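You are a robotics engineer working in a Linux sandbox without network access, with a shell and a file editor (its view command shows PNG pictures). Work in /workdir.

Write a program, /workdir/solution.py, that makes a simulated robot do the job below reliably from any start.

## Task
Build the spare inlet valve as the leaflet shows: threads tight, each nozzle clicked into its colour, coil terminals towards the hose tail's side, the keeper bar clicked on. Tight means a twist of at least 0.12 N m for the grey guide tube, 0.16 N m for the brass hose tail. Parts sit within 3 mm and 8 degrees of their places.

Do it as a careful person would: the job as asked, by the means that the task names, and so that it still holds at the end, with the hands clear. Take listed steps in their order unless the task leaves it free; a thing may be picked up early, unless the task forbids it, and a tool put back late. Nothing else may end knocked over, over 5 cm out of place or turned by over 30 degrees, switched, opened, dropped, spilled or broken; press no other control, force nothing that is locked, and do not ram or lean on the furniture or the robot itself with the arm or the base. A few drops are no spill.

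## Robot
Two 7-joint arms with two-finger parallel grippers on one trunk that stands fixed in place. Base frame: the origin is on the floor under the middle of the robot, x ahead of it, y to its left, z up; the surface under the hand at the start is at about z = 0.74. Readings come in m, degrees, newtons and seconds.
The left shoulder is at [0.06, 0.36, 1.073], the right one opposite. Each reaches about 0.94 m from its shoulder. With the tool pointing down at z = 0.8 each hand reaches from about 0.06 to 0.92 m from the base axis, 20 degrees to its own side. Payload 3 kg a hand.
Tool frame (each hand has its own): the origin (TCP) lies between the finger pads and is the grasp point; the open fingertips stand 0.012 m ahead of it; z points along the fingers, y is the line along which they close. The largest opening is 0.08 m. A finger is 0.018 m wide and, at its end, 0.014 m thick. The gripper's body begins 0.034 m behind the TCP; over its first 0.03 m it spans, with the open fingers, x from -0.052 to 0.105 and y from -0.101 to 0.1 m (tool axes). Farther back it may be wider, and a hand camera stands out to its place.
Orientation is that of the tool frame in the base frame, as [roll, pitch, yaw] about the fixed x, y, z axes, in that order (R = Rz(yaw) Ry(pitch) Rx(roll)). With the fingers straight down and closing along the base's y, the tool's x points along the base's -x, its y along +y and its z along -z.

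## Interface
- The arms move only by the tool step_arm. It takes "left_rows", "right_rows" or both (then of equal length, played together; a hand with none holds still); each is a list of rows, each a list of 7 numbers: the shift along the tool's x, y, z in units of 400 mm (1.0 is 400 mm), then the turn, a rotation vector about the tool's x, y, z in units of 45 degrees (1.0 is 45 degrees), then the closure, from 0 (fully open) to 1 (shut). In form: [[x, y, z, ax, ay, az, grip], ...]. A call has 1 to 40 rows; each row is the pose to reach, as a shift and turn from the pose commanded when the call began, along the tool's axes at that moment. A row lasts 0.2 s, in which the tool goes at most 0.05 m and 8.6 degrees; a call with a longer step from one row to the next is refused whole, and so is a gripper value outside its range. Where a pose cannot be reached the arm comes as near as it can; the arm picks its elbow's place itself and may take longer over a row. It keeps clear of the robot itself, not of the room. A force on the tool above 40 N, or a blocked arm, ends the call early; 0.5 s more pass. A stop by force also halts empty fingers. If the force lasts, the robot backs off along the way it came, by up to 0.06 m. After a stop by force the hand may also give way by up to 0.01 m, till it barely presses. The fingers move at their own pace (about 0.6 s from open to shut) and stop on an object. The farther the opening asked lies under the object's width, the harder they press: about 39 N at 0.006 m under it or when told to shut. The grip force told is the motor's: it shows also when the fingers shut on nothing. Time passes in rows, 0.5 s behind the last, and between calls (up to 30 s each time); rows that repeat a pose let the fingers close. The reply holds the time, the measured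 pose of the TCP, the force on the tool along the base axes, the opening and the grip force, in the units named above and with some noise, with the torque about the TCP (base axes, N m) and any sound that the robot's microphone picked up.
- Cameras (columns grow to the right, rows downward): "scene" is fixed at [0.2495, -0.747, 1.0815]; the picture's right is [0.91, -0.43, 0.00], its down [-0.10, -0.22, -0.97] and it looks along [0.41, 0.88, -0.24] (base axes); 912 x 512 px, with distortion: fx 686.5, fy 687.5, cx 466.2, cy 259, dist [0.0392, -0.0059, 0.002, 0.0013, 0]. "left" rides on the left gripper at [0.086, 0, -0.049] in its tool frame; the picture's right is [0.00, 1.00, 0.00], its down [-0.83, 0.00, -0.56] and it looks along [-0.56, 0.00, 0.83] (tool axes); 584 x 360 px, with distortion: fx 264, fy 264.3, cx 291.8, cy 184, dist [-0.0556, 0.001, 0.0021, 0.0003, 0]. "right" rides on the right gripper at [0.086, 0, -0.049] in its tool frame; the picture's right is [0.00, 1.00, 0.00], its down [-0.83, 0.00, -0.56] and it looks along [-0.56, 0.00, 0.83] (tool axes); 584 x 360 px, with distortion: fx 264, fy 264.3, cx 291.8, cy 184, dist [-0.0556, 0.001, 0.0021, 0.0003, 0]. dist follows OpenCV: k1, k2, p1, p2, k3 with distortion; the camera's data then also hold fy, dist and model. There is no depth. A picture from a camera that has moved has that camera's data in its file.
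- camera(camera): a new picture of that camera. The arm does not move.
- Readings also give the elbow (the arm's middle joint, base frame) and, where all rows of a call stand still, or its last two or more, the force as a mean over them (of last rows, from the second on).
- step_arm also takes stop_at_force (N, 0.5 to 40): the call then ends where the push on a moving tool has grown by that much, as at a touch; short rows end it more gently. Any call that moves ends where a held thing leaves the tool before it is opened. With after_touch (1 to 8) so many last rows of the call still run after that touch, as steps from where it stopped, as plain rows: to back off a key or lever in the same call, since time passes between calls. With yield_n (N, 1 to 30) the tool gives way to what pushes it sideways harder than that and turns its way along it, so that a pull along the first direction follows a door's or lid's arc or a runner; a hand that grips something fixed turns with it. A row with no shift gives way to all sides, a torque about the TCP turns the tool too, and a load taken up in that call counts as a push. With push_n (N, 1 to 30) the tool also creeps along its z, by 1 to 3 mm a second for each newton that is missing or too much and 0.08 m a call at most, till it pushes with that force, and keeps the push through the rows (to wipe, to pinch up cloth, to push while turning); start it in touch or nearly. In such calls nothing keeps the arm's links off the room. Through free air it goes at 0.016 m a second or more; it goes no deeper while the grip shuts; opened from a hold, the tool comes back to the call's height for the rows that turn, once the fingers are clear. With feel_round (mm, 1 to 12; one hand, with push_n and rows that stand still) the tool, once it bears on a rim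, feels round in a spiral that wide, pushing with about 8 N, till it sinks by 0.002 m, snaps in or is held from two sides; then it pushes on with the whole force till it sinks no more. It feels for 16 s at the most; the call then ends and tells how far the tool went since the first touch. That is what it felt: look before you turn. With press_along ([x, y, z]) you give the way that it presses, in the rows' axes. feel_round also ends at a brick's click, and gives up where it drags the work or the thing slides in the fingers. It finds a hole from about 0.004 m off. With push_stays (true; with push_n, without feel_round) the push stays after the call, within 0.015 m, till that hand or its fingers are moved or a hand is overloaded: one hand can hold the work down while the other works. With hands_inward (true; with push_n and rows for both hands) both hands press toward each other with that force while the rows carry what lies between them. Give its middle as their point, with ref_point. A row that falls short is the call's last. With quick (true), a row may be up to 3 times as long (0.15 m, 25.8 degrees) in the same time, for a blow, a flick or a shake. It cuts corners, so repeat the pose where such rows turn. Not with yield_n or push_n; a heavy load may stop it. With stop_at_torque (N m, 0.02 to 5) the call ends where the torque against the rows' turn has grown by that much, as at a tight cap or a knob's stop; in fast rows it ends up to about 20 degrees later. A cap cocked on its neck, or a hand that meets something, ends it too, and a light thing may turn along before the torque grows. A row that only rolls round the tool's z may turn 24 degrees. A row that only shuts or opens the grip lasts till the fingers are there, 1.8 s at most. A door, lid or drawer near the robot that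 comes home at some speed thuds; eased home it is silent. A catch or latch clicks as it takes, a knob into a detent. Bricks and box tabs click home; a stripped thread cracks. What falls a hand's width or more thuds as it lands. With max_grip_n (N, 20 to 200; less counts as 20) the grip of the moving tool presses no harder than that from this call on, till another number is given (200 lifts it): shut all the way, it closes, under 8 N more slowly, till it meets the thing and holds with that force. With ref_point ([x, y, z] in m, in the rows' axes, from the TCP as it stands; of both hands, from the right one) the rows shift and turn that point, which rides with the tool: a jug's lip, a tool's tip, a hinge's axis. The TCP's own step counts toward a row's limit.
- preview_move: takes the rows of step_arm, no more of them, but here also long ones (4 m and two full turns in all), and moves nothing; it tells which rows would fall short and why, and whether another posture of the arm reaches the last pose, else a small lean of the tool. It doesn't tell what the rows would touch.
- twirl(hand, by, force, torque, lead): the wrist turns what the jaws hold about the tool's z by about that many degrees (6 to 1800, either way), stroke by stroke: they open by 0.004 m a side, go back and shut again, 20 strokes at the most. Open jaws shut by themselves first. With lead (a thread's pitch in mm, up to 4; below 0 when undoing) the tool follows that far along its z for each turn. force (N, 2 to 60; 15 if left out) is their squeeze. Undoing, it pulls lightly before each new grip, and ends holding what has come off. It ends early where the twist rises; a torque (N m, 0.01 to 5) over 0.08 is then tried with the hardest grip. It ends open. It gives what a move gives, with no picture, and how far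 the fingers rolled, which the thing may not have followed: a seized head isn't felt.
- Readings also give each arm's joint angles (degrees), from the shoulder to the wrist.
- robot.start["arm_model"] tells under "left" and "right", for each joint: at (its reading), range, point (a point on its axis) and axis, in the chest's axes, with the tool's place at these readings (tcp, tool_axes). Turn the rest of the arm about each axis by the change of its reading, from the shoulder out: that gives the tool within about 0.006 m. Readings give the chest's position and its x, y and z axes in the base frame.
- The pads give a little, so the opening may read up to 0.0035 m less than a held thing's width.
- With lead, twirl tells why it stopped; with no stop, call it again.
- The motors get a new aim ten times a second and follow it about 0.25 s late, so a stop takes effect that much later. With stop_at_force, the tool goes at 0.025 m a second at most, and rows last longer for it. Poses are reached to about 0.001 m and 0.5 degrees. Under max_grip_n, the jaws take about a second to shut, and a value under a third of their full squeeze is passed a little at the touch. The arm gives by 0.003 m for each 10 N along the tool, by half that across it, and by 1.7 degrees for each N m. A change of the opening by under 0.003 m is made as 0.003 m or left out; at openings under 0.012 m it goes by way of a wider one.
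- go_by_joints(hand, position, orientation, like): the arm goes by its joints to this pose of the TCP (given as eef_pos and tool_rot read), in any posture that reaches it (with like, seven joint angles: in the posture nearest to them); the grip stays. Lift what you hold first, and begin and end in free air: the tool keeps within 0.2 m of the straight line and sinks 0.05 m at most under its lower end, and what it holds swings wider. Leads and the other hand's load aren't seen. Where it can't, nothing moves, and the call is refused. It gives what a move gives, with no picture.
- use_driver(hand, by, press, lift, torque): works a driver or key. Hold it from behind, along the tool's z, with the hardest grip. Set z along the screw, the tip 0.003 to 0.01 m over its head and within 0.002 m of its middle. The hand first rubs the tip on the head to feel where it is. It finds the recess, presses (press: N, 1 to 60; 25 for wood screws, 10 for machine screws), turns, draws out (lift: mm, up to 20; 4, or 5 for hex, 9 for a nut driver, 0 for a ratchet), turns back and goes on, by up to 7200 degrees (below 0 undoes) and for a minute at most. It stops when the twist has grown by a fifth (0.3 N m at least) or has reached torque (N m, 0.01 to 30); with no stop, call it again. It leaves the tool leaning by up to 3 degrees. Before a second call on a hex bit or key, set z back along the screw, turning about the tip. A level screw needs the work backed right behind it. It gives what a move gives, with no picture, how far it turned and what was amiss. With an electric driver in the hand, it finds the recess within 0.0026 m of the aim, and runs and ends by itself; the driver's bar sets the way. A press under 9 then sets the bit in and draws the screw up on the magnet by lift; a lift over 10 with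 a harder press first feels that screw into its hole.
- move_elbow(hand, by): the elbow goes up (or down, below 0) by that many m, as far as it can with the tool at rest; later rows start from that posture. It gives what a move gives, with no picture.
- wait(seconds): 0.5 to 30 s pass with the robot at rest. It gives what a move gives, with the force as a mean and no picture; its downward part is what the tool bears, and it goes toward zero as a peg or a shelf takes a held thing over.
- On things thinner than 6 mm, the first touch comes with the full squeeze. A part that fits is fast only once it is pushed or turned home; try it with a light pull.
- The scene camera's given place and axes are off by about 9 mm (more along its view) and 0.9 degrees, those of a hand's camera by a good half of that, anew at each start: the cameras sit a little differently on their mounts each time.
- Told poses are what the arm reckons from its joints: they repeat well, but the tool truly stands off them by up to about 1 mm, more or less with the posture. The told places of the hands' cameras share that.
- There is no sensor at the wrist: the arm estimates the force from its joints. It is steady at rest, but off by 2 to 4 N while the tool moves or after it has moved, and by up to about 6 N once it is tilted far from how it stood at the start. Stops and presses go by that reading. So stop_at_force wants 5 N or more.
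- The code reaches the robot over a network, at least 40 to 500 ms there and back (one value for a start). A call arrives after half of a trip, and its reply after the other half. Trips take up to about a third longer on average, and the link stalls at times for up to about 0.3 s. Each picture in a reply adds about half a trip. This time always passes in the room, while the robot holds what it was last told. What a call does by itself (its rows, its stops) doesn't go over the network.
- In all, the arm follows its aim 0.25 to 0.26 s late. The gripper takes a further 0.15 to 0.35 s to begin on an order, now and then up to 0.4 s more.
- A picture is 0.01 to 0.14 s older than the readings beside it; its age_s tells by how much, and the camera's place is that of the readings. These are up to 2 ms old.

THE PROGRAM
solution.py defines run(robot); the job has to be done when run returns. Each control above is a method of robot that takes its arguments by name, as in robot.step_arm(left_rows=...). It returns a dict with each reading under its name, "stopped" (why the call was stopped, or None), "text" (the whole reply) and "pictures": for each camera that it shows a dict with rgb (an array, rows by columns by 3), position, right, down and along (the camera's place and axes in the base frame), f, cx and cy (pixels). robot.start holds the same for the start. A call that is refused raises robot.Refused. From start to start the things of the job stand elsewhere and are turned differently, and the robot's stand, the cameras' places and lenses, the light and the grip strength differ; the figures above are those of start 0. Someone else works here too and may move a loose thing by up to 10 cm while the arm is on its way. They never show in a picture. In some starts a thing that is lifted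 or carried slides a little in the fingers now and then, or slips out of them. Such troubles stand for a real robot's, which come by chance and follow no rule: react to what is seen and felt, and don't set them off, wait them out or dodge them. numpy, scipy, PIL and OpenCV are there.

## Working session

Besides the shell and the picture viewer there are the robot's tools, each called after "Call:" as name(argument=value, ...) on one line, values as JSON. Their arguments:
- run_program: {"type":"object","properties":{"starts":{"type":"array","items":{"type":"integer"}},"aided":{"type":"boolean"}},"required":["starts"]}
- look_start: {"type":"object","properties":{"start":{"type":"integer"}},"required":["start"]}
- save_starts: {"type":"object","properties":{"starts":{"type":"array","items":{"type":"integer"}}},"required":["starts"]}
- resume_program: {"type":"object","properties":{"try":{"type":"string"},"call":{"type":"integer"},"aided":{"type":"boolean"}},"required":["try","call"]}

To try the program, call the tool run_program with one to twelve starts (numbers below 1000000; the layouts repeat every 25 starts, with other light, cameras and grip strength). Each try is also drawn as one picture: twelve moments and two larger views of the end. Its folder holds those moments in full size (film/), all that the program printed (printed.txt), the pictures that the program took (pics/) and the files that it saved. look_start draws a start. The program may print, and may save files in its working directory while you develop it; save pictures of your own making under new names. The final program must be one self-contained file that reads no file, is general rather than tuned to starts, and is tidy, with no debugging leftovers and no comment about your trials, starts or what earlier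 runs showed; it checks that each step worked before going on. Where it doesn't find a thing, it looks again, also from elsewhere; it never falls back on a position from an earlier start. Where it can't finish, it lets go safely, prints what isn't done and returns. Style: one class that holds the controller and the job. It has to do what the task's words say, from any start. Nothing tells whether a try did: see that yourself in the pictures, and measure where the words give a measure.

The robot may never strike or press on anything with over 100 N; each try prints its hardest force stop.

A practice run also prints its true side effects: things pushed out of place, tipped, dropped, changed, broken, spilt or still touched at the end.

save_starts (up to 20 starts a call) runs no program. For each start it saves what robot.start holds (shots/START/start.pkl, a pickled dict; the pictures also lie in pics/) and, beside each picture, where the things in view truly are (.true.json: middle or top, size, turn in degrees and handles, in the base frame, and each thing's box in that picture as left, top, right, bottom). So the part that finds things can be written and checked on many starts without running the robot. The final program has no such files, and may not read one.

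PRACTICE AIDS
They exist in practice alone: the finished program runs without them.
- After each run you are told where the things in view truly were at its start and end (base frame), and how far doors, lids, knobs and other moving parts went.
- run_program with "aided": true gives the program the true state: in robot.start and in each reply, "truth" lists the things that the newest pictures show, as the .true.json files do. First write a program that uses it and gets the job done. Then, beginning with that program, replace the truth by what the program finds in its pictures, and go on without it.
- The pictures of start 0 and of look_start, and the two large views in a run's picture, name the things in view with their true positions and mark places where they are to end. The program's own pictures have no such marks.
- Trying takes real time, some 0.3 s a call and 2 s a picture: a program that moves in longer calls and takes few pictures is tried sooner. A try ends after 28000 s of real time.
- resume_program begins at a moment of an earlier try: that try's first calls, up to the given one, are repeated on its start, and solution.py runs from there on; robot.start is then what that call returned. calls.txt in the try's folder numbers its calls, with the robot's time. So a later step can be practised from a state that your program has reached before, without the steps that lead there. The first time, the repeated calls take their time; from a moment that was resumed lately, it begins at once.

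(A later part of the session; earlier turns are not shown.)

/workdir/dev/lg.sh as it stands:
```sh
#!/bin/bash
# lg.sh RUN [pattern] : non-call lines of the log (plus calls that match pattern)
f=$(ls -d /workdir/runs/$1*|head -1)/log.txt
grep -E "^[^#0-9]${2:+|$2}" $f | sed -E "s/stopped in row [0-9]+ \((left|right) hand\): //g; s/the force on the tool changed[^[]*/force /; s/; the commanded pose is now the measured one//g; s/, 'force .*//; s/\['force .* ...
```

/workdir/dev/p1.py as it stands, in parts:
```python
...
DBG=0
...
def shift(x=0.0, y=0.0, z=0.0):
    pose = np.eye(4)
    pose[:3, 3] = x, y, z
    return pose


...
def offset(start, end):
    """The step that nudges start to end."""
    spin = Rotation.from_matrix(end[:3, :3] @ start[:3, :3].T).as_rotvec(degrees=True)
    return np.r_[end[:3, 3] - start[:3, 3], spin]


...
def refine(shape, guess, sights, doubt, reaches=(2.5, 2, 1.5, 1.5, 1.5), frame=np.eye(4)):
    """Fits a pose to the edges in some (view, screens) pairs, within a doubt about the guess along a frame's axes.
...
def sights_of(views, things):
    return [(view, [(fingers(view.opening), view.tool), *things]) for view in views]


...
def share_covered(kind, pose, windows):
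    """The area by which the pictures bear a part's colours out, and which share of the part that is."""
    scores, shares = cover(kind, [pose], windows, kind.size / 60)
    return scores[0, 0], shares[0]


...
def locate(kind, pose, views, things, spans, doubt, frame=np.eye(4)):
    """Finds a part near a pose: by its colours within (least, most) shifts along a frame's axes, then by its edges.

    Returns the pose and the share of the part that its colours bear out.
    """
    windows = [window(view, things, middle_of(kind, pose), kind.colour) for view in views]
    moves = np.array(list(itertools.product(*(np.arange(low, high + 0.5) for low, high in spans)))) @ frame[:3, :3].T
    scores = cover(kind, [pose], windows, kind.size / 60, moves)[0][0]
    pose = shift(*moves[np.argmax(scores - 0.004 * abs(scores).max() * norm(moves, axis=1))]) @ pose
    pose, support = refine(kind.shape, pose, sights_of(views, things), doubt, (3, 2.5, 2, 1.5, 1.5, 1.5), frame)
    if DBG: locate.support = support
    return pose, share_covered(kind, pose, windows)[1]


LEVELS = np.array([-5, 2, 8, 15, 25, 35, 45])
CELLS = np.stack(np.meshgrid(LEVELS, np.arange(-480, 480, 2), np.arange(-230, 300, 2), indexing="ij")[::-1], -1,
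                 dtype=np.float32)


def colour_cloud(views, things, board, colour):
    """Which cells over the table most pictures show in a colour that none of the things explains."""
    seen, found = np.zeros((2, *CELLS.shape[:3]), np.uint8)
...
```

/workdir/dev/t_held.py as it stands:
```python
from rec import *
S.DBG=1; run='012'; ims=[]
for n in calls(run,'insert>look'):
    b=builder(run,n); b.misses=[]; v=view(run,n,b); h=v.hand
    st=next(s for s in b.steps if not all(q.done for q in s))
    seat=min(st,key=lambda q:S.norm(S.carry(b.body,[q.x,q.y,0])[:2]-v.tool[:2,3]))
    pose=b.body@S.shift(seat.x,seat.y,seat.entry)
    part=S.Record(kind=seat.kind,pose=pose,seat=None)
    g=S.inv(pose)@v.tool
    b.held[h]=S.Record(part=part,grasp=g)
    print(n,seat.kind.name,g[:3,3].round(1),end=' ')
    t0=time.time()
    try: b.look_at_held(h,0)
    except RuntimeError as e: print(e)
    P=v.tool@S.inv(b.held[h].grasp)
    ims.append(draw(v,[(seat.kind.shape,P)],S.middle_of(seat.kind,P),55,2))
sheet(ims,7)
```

View /workdir/tmp/a.png

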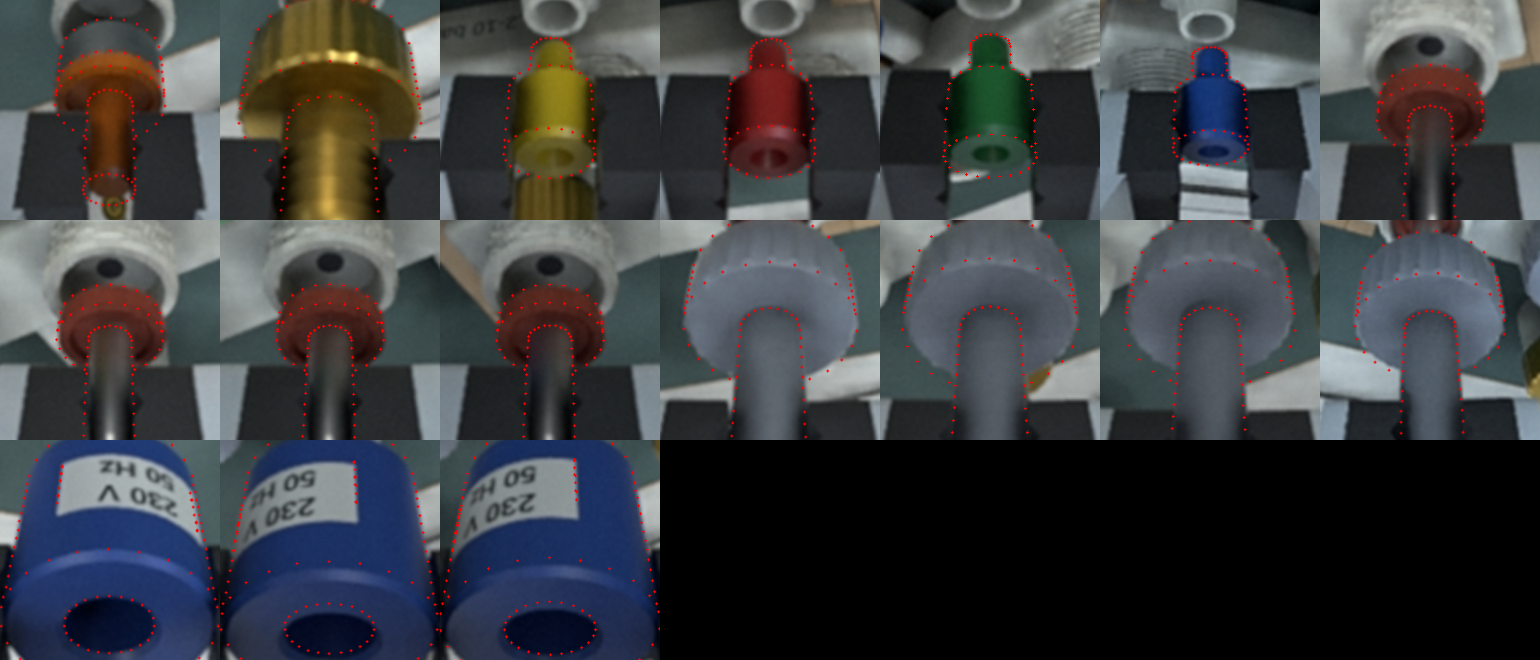

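```bash
cd /workdir/dev; python3 - <<'E'
s=open('p1.py').read()
old=s[s.index("    pose = shift(*moves[np.argmax(scores - 0.004"):s.index("LEVELS =")]
new='''    pose = shift(*moves[np.argmax(scores - 0.004 * abs(scores).max() * norm(moves, axis=1))]) @ pose
    fits = []
    for slide in (0, -2.5, 2.5):
        fit, support = refine(kind.shape, pose @ shift(z=slide), sights_of(views, things), doubt,
                              (3, 2.5, 2, 1.5, 1.5, 1.5), frame)
        area, share = share_covered(kind, fit, windows)
        if DBG>1: print('   ', slide, offset(pose, fit), round(area), round(share, 2), round(support, 2))
        fits.append(((0.2 + support - 0.01 * abs(slide)) * share, fit, share, support))
    if DBG: locate.support = max(fits, key=lambda fit: fit[0])[3]
    return max(fits, key=lambda fit: fit[0])[1:3]


'''
s=s.replace(old,new)
open('p1.py','w').write(s)
E
sed -i 's/S.DBG=1;/S.DBG=int(sys.argv[1]);/' t_held.py; OMP_NUM_THREADS=1 python3 t_held.py 2 | sed -n '41,60p'; OMP_NUM_THREADS=1 python3 t_held.py 1 | cut -c1-130
```

```text
259 guide tube [-0.5 -0.3 48.5]     0 [-1.    0.19 -0.23  0.29  0.23 -0.  ] 800 0.9 0.19
    -2.5 [-0.82  0.15 -0.25 -0.76 -2.91  0.  ] 790 0.89 0.29
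    2.5 [-1.08  0.23  2.87  0.16  0.51 -0.  ] 757 0.89 0.15
in hand [ 0.83 -0.06 -0.75 -0.01 -3.01 -0.  ] 0.8929464732366184 0.29156186298746883
307 guide tube [-0.1 -0.  48.3]     0 [-0.51  0.3   1.45 -1.43 -2.45 -0.01] 805 0.88 0.23
    -2.5 [-0.41  0.27 -0.65 -0.6  -1.07 -0.  ] 843 0.88 0.23
    2.5 [-0.79  0.46  2.24 -0.37 -0.73 -0.  ] 799 0.88 0.19
in hand [ 0.59  0.01 -1.45  0.02 -2.84  0.  ] 0.8752963489805595 0.2254172650274938
355 guide tube [-0.3  0.6 49.8]     0 [-0.82  0.35  0.68 -0.82 -1.4   0.  ] 885 0.89 0.19
    -2.5 [-0.11  0.04 -3.21  0.17  0.49 -0.  ] 982 0.93 0.26
    2.5 [-0.42  0.23  3.13 -0.62 -1.01  0.  ] 827 0.88 0.17
in hand [ 0.12 -0.01  4.21  0.09  0.51 -0.  ] 0.9289405684754521 0.2595678930946632
418 guide tube [ 0.  -0.4 48.1]     0 [-0.6  -0.29  0.13  0.58 -0.96 -0.  ] 904 0.94 0.26
    -2.5 [-0.72 -0.42 -0.33  1.17 -2.52 -0.  ] 896 0.93 0.39
    2.5 [-0.84 -0.36  3.07  0.32 -0.52 -0.  ] 820 0.91 0.24
in hand [ 0.83 -0.14  1.33 -0.21 -2.77 -0.01] 0.9338410280818658 0.38500666622944874
471 coil [ 1.  -0.1 30.6]     0 [ 0.13 -0.16  1.66  0.2  -0.09  0.05] 512 0.88 0.51
    -2.5 [-0.04 -0.06 -2.61  0.58 -1.92  0.05] 522 0.76 0.19
    2.5 [ 0.24 -0.09  2.66  0.6  -1.66  0.06] 487 0.88 0.44
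in hand [ 0.06 -0.19 -0.66 -0.17 -0.14 -0.06] 0.8775409023301933 0.5078443748079724
35 strainer [-0.4 -0.2 30.2] in hand [-0.15 -0.39 -0.48 -0.11 -2.07 -0.  ] 0.9673487157161516 0.31591550766593357
47 hose tail [-0.1 -0.1 36. ] in hand [ 0.18 -0.05 -0.11  0.01  2.39 -0.  ] 0.9517437145174371 0.2413532909859409
108 yellow nozzle [ 0.6  0.8 22.1] in hand [ 0.04  0.13 -0.72  0.05  0.77 -0.  ] 0.9702260613857747 0.28246313946713497
134 red nozzle [-0.2 -0.2 22.3] in hand [-0.44 -0.07 -0.57 -0.   -0.99 -0.  ] 0.9738659697591936 0.337409327869015
159 green nozzle [-0.2  0.2 22.6] in hand [ 0.07 -0.02 -2.62 -0.01 -0.36  0.  ] 0.9045612749587837 0.353608916320071
199 blue nozzle [-0.2  0.8 22.6] in hand [-0.12  0.19  0.2   0.05 -0.01 -0.  ] 0.9575925925925926 0.3139413891257191
213 plunger [-0.5  0.4 26.8] in hand [ 0.05  0.1  -0.47  0.01 -0.37  0.  ] 0.9907300115874855 0.3373195091255709
224 plunger [-0.3  0.8 26.5] in hand [ 0.04  0.27  0.32  0.05 -0.45  0.  ] 0.9832026875699889 0.32840714150980443
235 plunger [ 0.2  0.1 27.5] in hand [-0.01  0.13 -1.41  0.01 -0.46  0.  ] 0.9808342728297632 0.336715592332233
248 plunger [ 0.5 -0.  27.1] in hand [-0.28  0.23 -0.94  0.   -0.61  0.  ] 0.9790794979079498 0.31524609363915806
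259 guide tube [-0.5 -0.3 48.5] in hand [ 0.83 -0.06 -0.75 -0.01 -3.01 -0.  ] 0.8929464732366184 0.29156186298746883
307 guide tube [-0.1 -0.  48.3] in hand [ 0.59  0.01 -1.45  0.02 -2.84  0.  ] 0.8752963489805595 0.2254172650274938
355 guide tube [-0.3  0.6 49.8] in hand [ 0.12 -0.01  4.21  0.09  0.51 -0.  ] 0.9289405684754521 0.2595678930946632
418 guide tube [ 0.  -0.4 48.1] in hand [ 0.83 -0.14  1.33 -0.21 -2.77 -0.01] 0.9338410280818658 0.38500666622944874
471 coil [ 1.  -0.1 30.6] in hand [ 0.06 -0.19 -0.66 -0.17 -0.14 -0.06] 0.8775409023301933 0.5078443748079724
482 coil [-0.  -0.1 30.9] in hand [-0.17 -0.14 -1.5   0.   -0.69  0.03] 0.896377808344796 0.3960586833491115
493 coil [ 0.   0.1 31. ] in hand [ 0.64  0.06 -1.7  -0.01 -0.4   0.19] 0.9109970047068892 0.4342451270641164
```

```bash
cd /workdir; cat dev/cfg.json; cat solution.py; free -m
```

```text
{}
import sys; sys.path.insert(0,'/workdir/dev')
from wrap import run
               total        used        free      shared  buff/cache   available
Mem:            3984         318        3516          13         370        3666
Swap:              0           0           0
```

Call:
run_program(starts=[0,1,2,3], aided=true)

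```text
start 0: the program ran to its end; ended at 390 s after 181 calls; force stops 0; side effects: valve body is still touched; picture: runs/014_start0/film.png
truly, at the start (base frame, m): diaphragm plunger middle [0.752, 0.242, 0.764], turned -166.0 degrees; blue solenoid coil middle [0.616, -0.089, 0.766], turned -57.0 degrees; diaphragm plunger middle [0.549, -0.042, 0.764], turned -128.0 degrees; blue solenoid coil middle [0.718, -0.173, 0.766], turned -147.0 degrees; diaphragm plunger middle [0.546, 0.156, 0.764], turned 65.0 degrees; blue solenoid coil middle [0.697, -0.078, 0.766], turned 119.0 degrees; diaphragm plunger middle [0.686, 0.223, 0.764], turned -28.0 degrees; blue solenoid coil middle [0.626, -0.166, 0.766], turned -147.0 degrees; orange inlet strainer middle [0.551, 0.108, 0.765], turned 102.0 degrees; grey guide tube middle [0.588, 0.295, 0.779], turned -90.0 degrees; red flow nozzle middle [0.518, -0.157, 0.747], turned 83.0 degrees; grey guide tube middle [0.648, 0.295, 0.779], turned -90.0 degrees; yellow flow nozzle middle [0.758, -0.276, 0.747], turned -159.0 degrees; grey guide tube middle [0.708, 0.295, 0.779], turned -90.0 degrees; green flow nozzle middle [0.827, -0.212, 0.747], turned -19.0 degrees; grey guide tube middle [0.831, 0.36, 0.753], turned 0.0 degrees
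truly, at the end (base frame, m): diaphragm plunger middle [0.578, 0.196, 0.792], turned -151.0 degrees; blue solenoid coil middle [0.616, -0.088, 0.766], turned -57.0 degrees; diaphragm plunger middle [0.498, 0.331, 0.792], turned -118.0 degrees; blue solenoid coil middle [0.718, -0.173, 0.766], turned -147.0 degrees; diaphragm plunger middle [0.525, 0.286, 0.792], turned 19.0 degrees; blue solenoid coil middle [0.697, -0.078, 0.766], turned 119.0 degrees; diaphragm plunger middle [0.552, 0.24, 0.792], turned 33.0 degrees; blue solenoid coil middle [0.626, -0.166, 0.766], turned -147.0 degrees; grey guide tube middle [0.578, 0.323, 0.779], turned -99.0 degrees; red flow nozzle middle [0.518, -0.157, 0.747], turned 83.0 degrees; grey guide tube middle [0.648, 0.295, 0.779], turned -90.0 degrees; yellow flow nozzle middle [0.758, -0.276, 0.747], turned -159.0 degrees; grey guide tube middle [0.708, 0.295, 0.779], turned -90.0 degrees; green flow nozzle middle [0.827, -0.212, 0.747], turned -19.0 degrees; grey guide tube middle [0.831, 0.36, 0.753], turned 0.0 degrees; blue flow nozzle middle [0.605, -0.225, 0.758], turned 85.0 degrees
mishaps 5 done 5 real 615 MB 219

start 1: the program ran to its end; ended at 755 s after 271 calls; force stops 0; side effects: valve plunger1 is still touched; picture: runs/014_start1/film.png
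truly, at the start (base frame, m): diaphragm plunger middle [0.567, -0.053, 0.747], turned 78.0 degrees; blue solenoid coil middle [0.593, -0.284, 0.766], turned 71.0 degrees; diaphragm plunger middle [0.681, 0.03, 0.764], turned -139.0 degrees; blue solenoid coil middle [0.718, -0.176, 0.766], turned -2.0 degrees; diaphragm plunger middle [0.859, 0.14, 0.764], turned -146.0 degrees; blue solenoid coil middle [0.859, -0.284, 0.766], turned -64.0 degrees; diaphragm plunger middle [0.559, 0.081, 0.747], turned -48.0 degrees; blue solenoid coil middle [0.775, -0.177, 0.766], turned 176.0 degrees; orange inlet strainer middle [0.628, 0.081, 0.765], turned 121.0 degrees; grey guide tube middle [0.575, 0.263, 0.757], turned -76.0 degrees; red flow nozzle middle [0.733, -0.399, 0.747], turned -123.0 degrees; grey guide tube middle [0.698, 0.195, 0.779], turned -90.0 degrees; yellow flow nozzle middle [0.583, -0.334, 0.747], turned 5.0 degrees; grey guide tube middle [0.785, 0.213, 0.764], turned 30.0 degrees; green flow nozzle middle [0.888, -0.309, 0.747], turned -77.0 degrees; grey guide tube middle [0.845, 0.28, 0.758], turned -112.0 degrees
truly, at the end (base frame, m): diaphragm plunger middle [0.739, -0.048, 0.793], turned 106.0 degrees; blue solenoid coil middle [0.592, -0.284, 0.766], turned 72.0 degrees; diaphragm plunger middle [0.671, 0.094, 0.794], turned -98.0 degrees; blue solenoid coil middle [0.717, -0.176, 0.766], turned -1.0 degrees; diaphragm plunger middle [0.622, 0.13, 0.764], turned -12.0 degrees; blue solenoid coil middle [0.858, -0.283, 0.766], turned -64.0 degrees; diaphragm plunger middle [0.717, -0.001, 0.793], turned -120.0 degrees; blue solenoid coil middle [0.774, -0.176, 0.766], turned 176.0 degrees; grey guide tube middle [0.575, 0.263, 0.758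], turned -80.0 degrees; red flow nozzle middle [0.733, -0.399, 0.747], turned -123.0 degrees; grey guide tube middle [0.696, 0.196, 0.779], turned -90.0 degrees; yellow flow nozzle middle [0.583, -0.334, 0.747], turned 5.0 degrees; grey guide tube middle [0.784, 0.213, 0.764], turned 30.0 degrees; green flow nozzle middle [0.888, -0.309, 0.747], turned -77.0 degrees; grey guide tube middle [0.846, 0.28, 0.758], turned -29.0 degrees; blue flow nozzle middle [0.701, -0.364, 0.747], turned -162.0 degrees
mishaps 5 done 3 real 1091 MB 217

start 2: the program ran to its end; ended at 1150 s after 468 calls; force stops 1, the hardest at 58 N; side effects: valve body is still touched; picture: runs/014_start2/film.png
truly, at the start (base frame, m): diaphragm plunger middle [0.789, -0.084, 0.747], turned 134.0 degrees; blue solenoid coil middle [0.505, -0.223, 0.766], turned -55.0 degrees; diaphragm plunger middle [0.494, 0.13, 0.764], turned 148.0 degrees; blue solenoid coil middle [0.602, -0.232, 0.766], turned 6.0 degrees; diaphragm plunger middle [0.507, -0.113, 0.764], turned -85.0 degrees; blue solenoid coil middle [0.686, -0.187, 0.766], turned -123.0 degrees; diaphragm plunger middle [0.683, 0.257, 0.764], turned 70.0 degrees; blue solenoid coil middle [0.462, -0.052, 0.754], turned 92.0 degrees; orange inlet strainer middle [0.498, 0.017, 0.765], turned -114.0 degrees; grey guide tube middle [0.763, 0.08, 0.757], turned 50.0 degrees; red flow nozzle middle [0.775, -0.302, 0.747], turned -6.0 degrees; grey guide tube middle [0.598, 0.195, 0.779], turned -90.0 degrees; yellow flow nozzle middle [0.634, -0.366, 0.747], turned -62.0 degrees; grey guide tube middle [0.658, 0.195, 0.779], turned -90.0 degrees; green flow nozzle middle [0.678, -0.348, 0.758], turned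 87.0 degrees; grey guide tube middle [0.806, 0.231, 0.753], turned 100.0 degrees
truly, at the end (base frame, m): diaphragm plunger middle [0.662, -0.005, 0.813], turned -21.0 degrees; blue solenoid coil middle [0.505, -0.222, 0.766], turned -55.0 degrees; diaphragm plunger middle [0.517, 0.113, 0.758], turned 161.0 degrees; blue solenoid coil middle [0.602, -0.231, 0.766], turned 6.0 degrees; diaphragm plunger middle [0.659, -0.107, 0.833], turned 89.0 degrees; blue solenoid coil middle [0.685, -0.186, 0.766], turned -123.0 degrees; diaphragm plunger middle [0.663, 0.046, 0.803], turned -8.0 degrees; blue solenoid coil middle [0.462, -0.052, 0.754], turned 92.0 degrees; grey guide tube middle [0.763, 0.081, 0.758], turned 53.0 degrees; red flow nozzle middle [0.775, -0.302, 0.747], turned -6.0 degrees; grey guide tube middle [0.598, 0.196, 0.779], turned -90.0 degrees; yellow flow nozzle middle [0.634, -0.366, 0.747], turned -62.0 degrees; grey guide tube middle [0.658, 0.196, 0.779], turned -90.0 degrees; green flow nozzle middle [0.678, -0.347, 0.758], turned 87.0 degrees; grey guide tube middle [0.806, 0.231, 0.753], turned 100.0 degrees; blue flow nozzle middle [0.724, -0.376, 0.75], turned -77.0 degrees
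mishaps 5 done 4 real 1876 MB 219

start 3: the program ran to its end; ended at 984 s after 436 calls; force stops 0; side effects: valve plunger2 is still touched; picture: runs/014_start3/film.png
truly, at the start (base frame, m): diaphragm plunger middle [0.534, 0.297, 0.764], turned 56.0 degrees; blue solenoid coil middle [0.515, -0.094, 0.766], turned 48.0 degrees; diaphragm plunger middle [0.598, 0.27, 0.764], turned -90.0 degrees; blue solenoid coil middle [0.677, -0.038, 0.766], turned 106.0 degrees; diaphragm plunger middle [0.796, 0.174, 0.747], turned 41.0 degrees; blue solenoid coil middle [0.47, -0.024, 0.758], turned 95.0 degrees; diaphragm plunger middle [0.725, 0.333, 0.764], turned -113.0 degrees; blue solenoid coil middle [0.764, -0.141, 0.766], turned -73.0 degrees; orange inlet strainer middle [0.566, 0.254, 0.765], turned 179.0 degrees; grey guide tube middle [0.503, 0.392, 0.758], turned 87.0 degrees; red flow nozzle middle [0.626, -0.186, 0.758], turned 167.0 degrees; grey guide tube middle [0.629, 0.429, 0.758], turned 99.0 degrees; yellow flow nozzle middle [0.711, -0.187, 0.758], turned -146.0 degrees; grey guide tube middle [0.658, 0.345, 0.779], turned -90.0 degrees; green flow nozzle middle [0.673, -0.216, 0.747], turned 124.0 degrees; grey guide tube middle [0.753, 0.371, 0.758], turned -98.0 degrees
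truly, at the end (base frame, m): diaphragm plunger middle [0.658, 0.187, 0.792], turned 33.0 degrees; blue solenoid coil middle [0.515, -0.094, 0.766], turned 48.0 degrees; diaphragm plunger middle [0.658, 0.136, 0.792], turned -151.0 degrees; blue solenoid coil middle [0.677, -0.038, 0.766], turned 106.0 degrees; diaphragm plunger middle [0.658, 0.137, 0.819], turned -87.0 degrees; blue solenoid coil middle [0.47, -0.024, 0.758], turned 96.0 degrees; diaphragm plunger middle [0.658, 0.084, 0.792], turned -169.0 degrees; blue solenoid coil middle [0.764, -0.141, 0.766], turned -73.0 degrees; grey guide tube middle [0.503, 0.394, 0.758], turned 85.0 degrees; red flow nozzle middle [0.626, -0.186, 0.758], turned 167.0 degrees; grey guide tube middle [0.629, 0.429, 0.758], turned 99.0 degrees; yellow flow nozzle middle [0.711, -0.187, 0.758], turned -146.0 degrees; grey guide tube middle [0.658, 0.345, 0.779], turned -90.0 degrees; green flow nozzle middle [0.673, -0.216, 0.747], turned 124.0 degrees; grey guide tube middle [0.753, 0.37, 0.757], turned -100.0 degrees; blue flow nozzle middle [0.561, -0.246, 0.747], turned -143.0 degrees
mishaps 5 done 3 real 1452 MB 220
```

```bash
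cd /workdir; W=170 dev/lg.sh 014_start0 | head -70
```

```text
leaflet 49.11
body right [708.25  59.48 751.09] 0.54
body left [708.16  59.97 751.  ] 0.52
missing []
=== advance strainer state26 real 89 cpu 26
inspect 0.85 0.38 [-0.16  0.45  0.06  0.   -0.   59.97] []
route strainer [551.15 107.81 751.05] 0.0 0.69 left   seat
in hand [-0.43  0.13 -0.51  0.03 -2.01  0.  ] 0.97 0.41
foot 21.85 22
foot 21.85 22
review strainer [-0.05  1.03  1.76  0.22 -1.48  0.  ] 2.05 0.69 0.36
=== advance hose tail state45 real 151 cpu 28
inspect 0.86 0.27 [   0.15   -0.01    0.05    0.      0.   -179.51] []
route hose tail [618.16 345.15 751.07] 0.0 0.29 left   seat
in hand [ 0.13 -0.01 -0.99 -0.01  0.97  0.  ] 0.95 0.26
foot 29.74 29
foot 29.74 23.3
strokes left 180 0.0
twist 1260 [0.01 0.21 0.26]
review hose tail [-0.6   0.32  0.12 -0.03  0.24  0.  ] 0.65 0.8 0.35
=== advance plunger state91 real 310 cpu 30
inspect 0.96 0.39 [-0.27  0.6   0.04 -0.   -0.   -0.02] []
route plunger [548.92 -42.19 751.07] 0.0 0.35 left   seat
in hand [-0.08 -0.02 -0.41 -0.03 -0.3  -0.  ] 0.99 0.34
foot 33.45 28
foot 26.45 28
foot 26.45 28
=== advance plunger state105 real 387 cpu 32
inspect 0.95 0.41 [ -0.22   0.49   0.07  -0.     0.   -30.  ] []
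route plunger [545.71 155.99 751.09] 0.0 0.3 left   seat
in hand [-0.1   0.06 -0.27  0.01 -0.53  0.  ] 0.98 0.4
foot 33.95 28
foot 28.65 28
foot 28.65 28
=== advance plunger state119 real 440 cpu 34
inspect 0.93 0.38 [ 0.01  0.05  0.05 -0.    0.   90.01] []
route plunger [685.92 222.81 751.07] 0.0 0.28 left   seat
in hand [ 0.15 -0.19 -0.51 -0.06 -0.68 -0.  ] 0.99 0.34
foot 28.35 28
foot 28.35 28
=== advance plunger state131 real 466 cpu 35
inspect 0.93 0.44 [-0.02 -0.01  0.04 -0.   -0.   -0.  ] []
route plunger [751.86 241.78 751.07] 0.0 0.26 left   seat
in hand [-0.16  0.07 -0.82  0.01 -0.57  0.  ] 0.98 0.43
foot 35.88 28
foot 29.18 28
foot 29.18 28
review plunger [-1.04  0.66 -0.25  1.07  1.33 -0.  ] 1.2 0.9 0.32
review plunger [-0.96  0.23  5.28 -1.98  0.68  0.  ] 5.37 0.79 0.29
The plunger does not sit right.
review plunger [ 0.25  0.14  1.67 -0.62 -1.6   0.  ] 1.69 0.74 0.4
review plunger [-0.29  0.27  3.09 -1.81 -2.86  0.  ] 3.13 0.81 0.32
The plunger does not sit right.
=== advance plunger state151 real 514 cpu 38
inspect 0.83 0.31 [ 0.83  0.39 -0.36  0.79 -2.19  0.07] []
route plunger [708.04  86.34 783.96] 1.92 0.7 left   seat
in hand [ 0.09  0.02  3.94 -0.02  0.64  0.  ] 0.99 0.38
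foot 29.02 28
foot 29.02 28
=== advance plunger state163 real 540 cpu 39
inspect 0.79 0.28 [ -3.15   1.35   4.65 110.19  17.09  76.99] []
route plunger [704.88 -16.66 786.79] 99.96 22.95 left rough  
Mishap: the left hand did not get where it was sent (None).
MISHAP at 173
Mishap: the left hand did not get where it was sent (None).
MISHAP at 175
Mishap: the left hand did not get where it was sent (None).
MISHAP at 177
Mishap: the left hand did not get where it was sent (None).
MISHAP at 179
```

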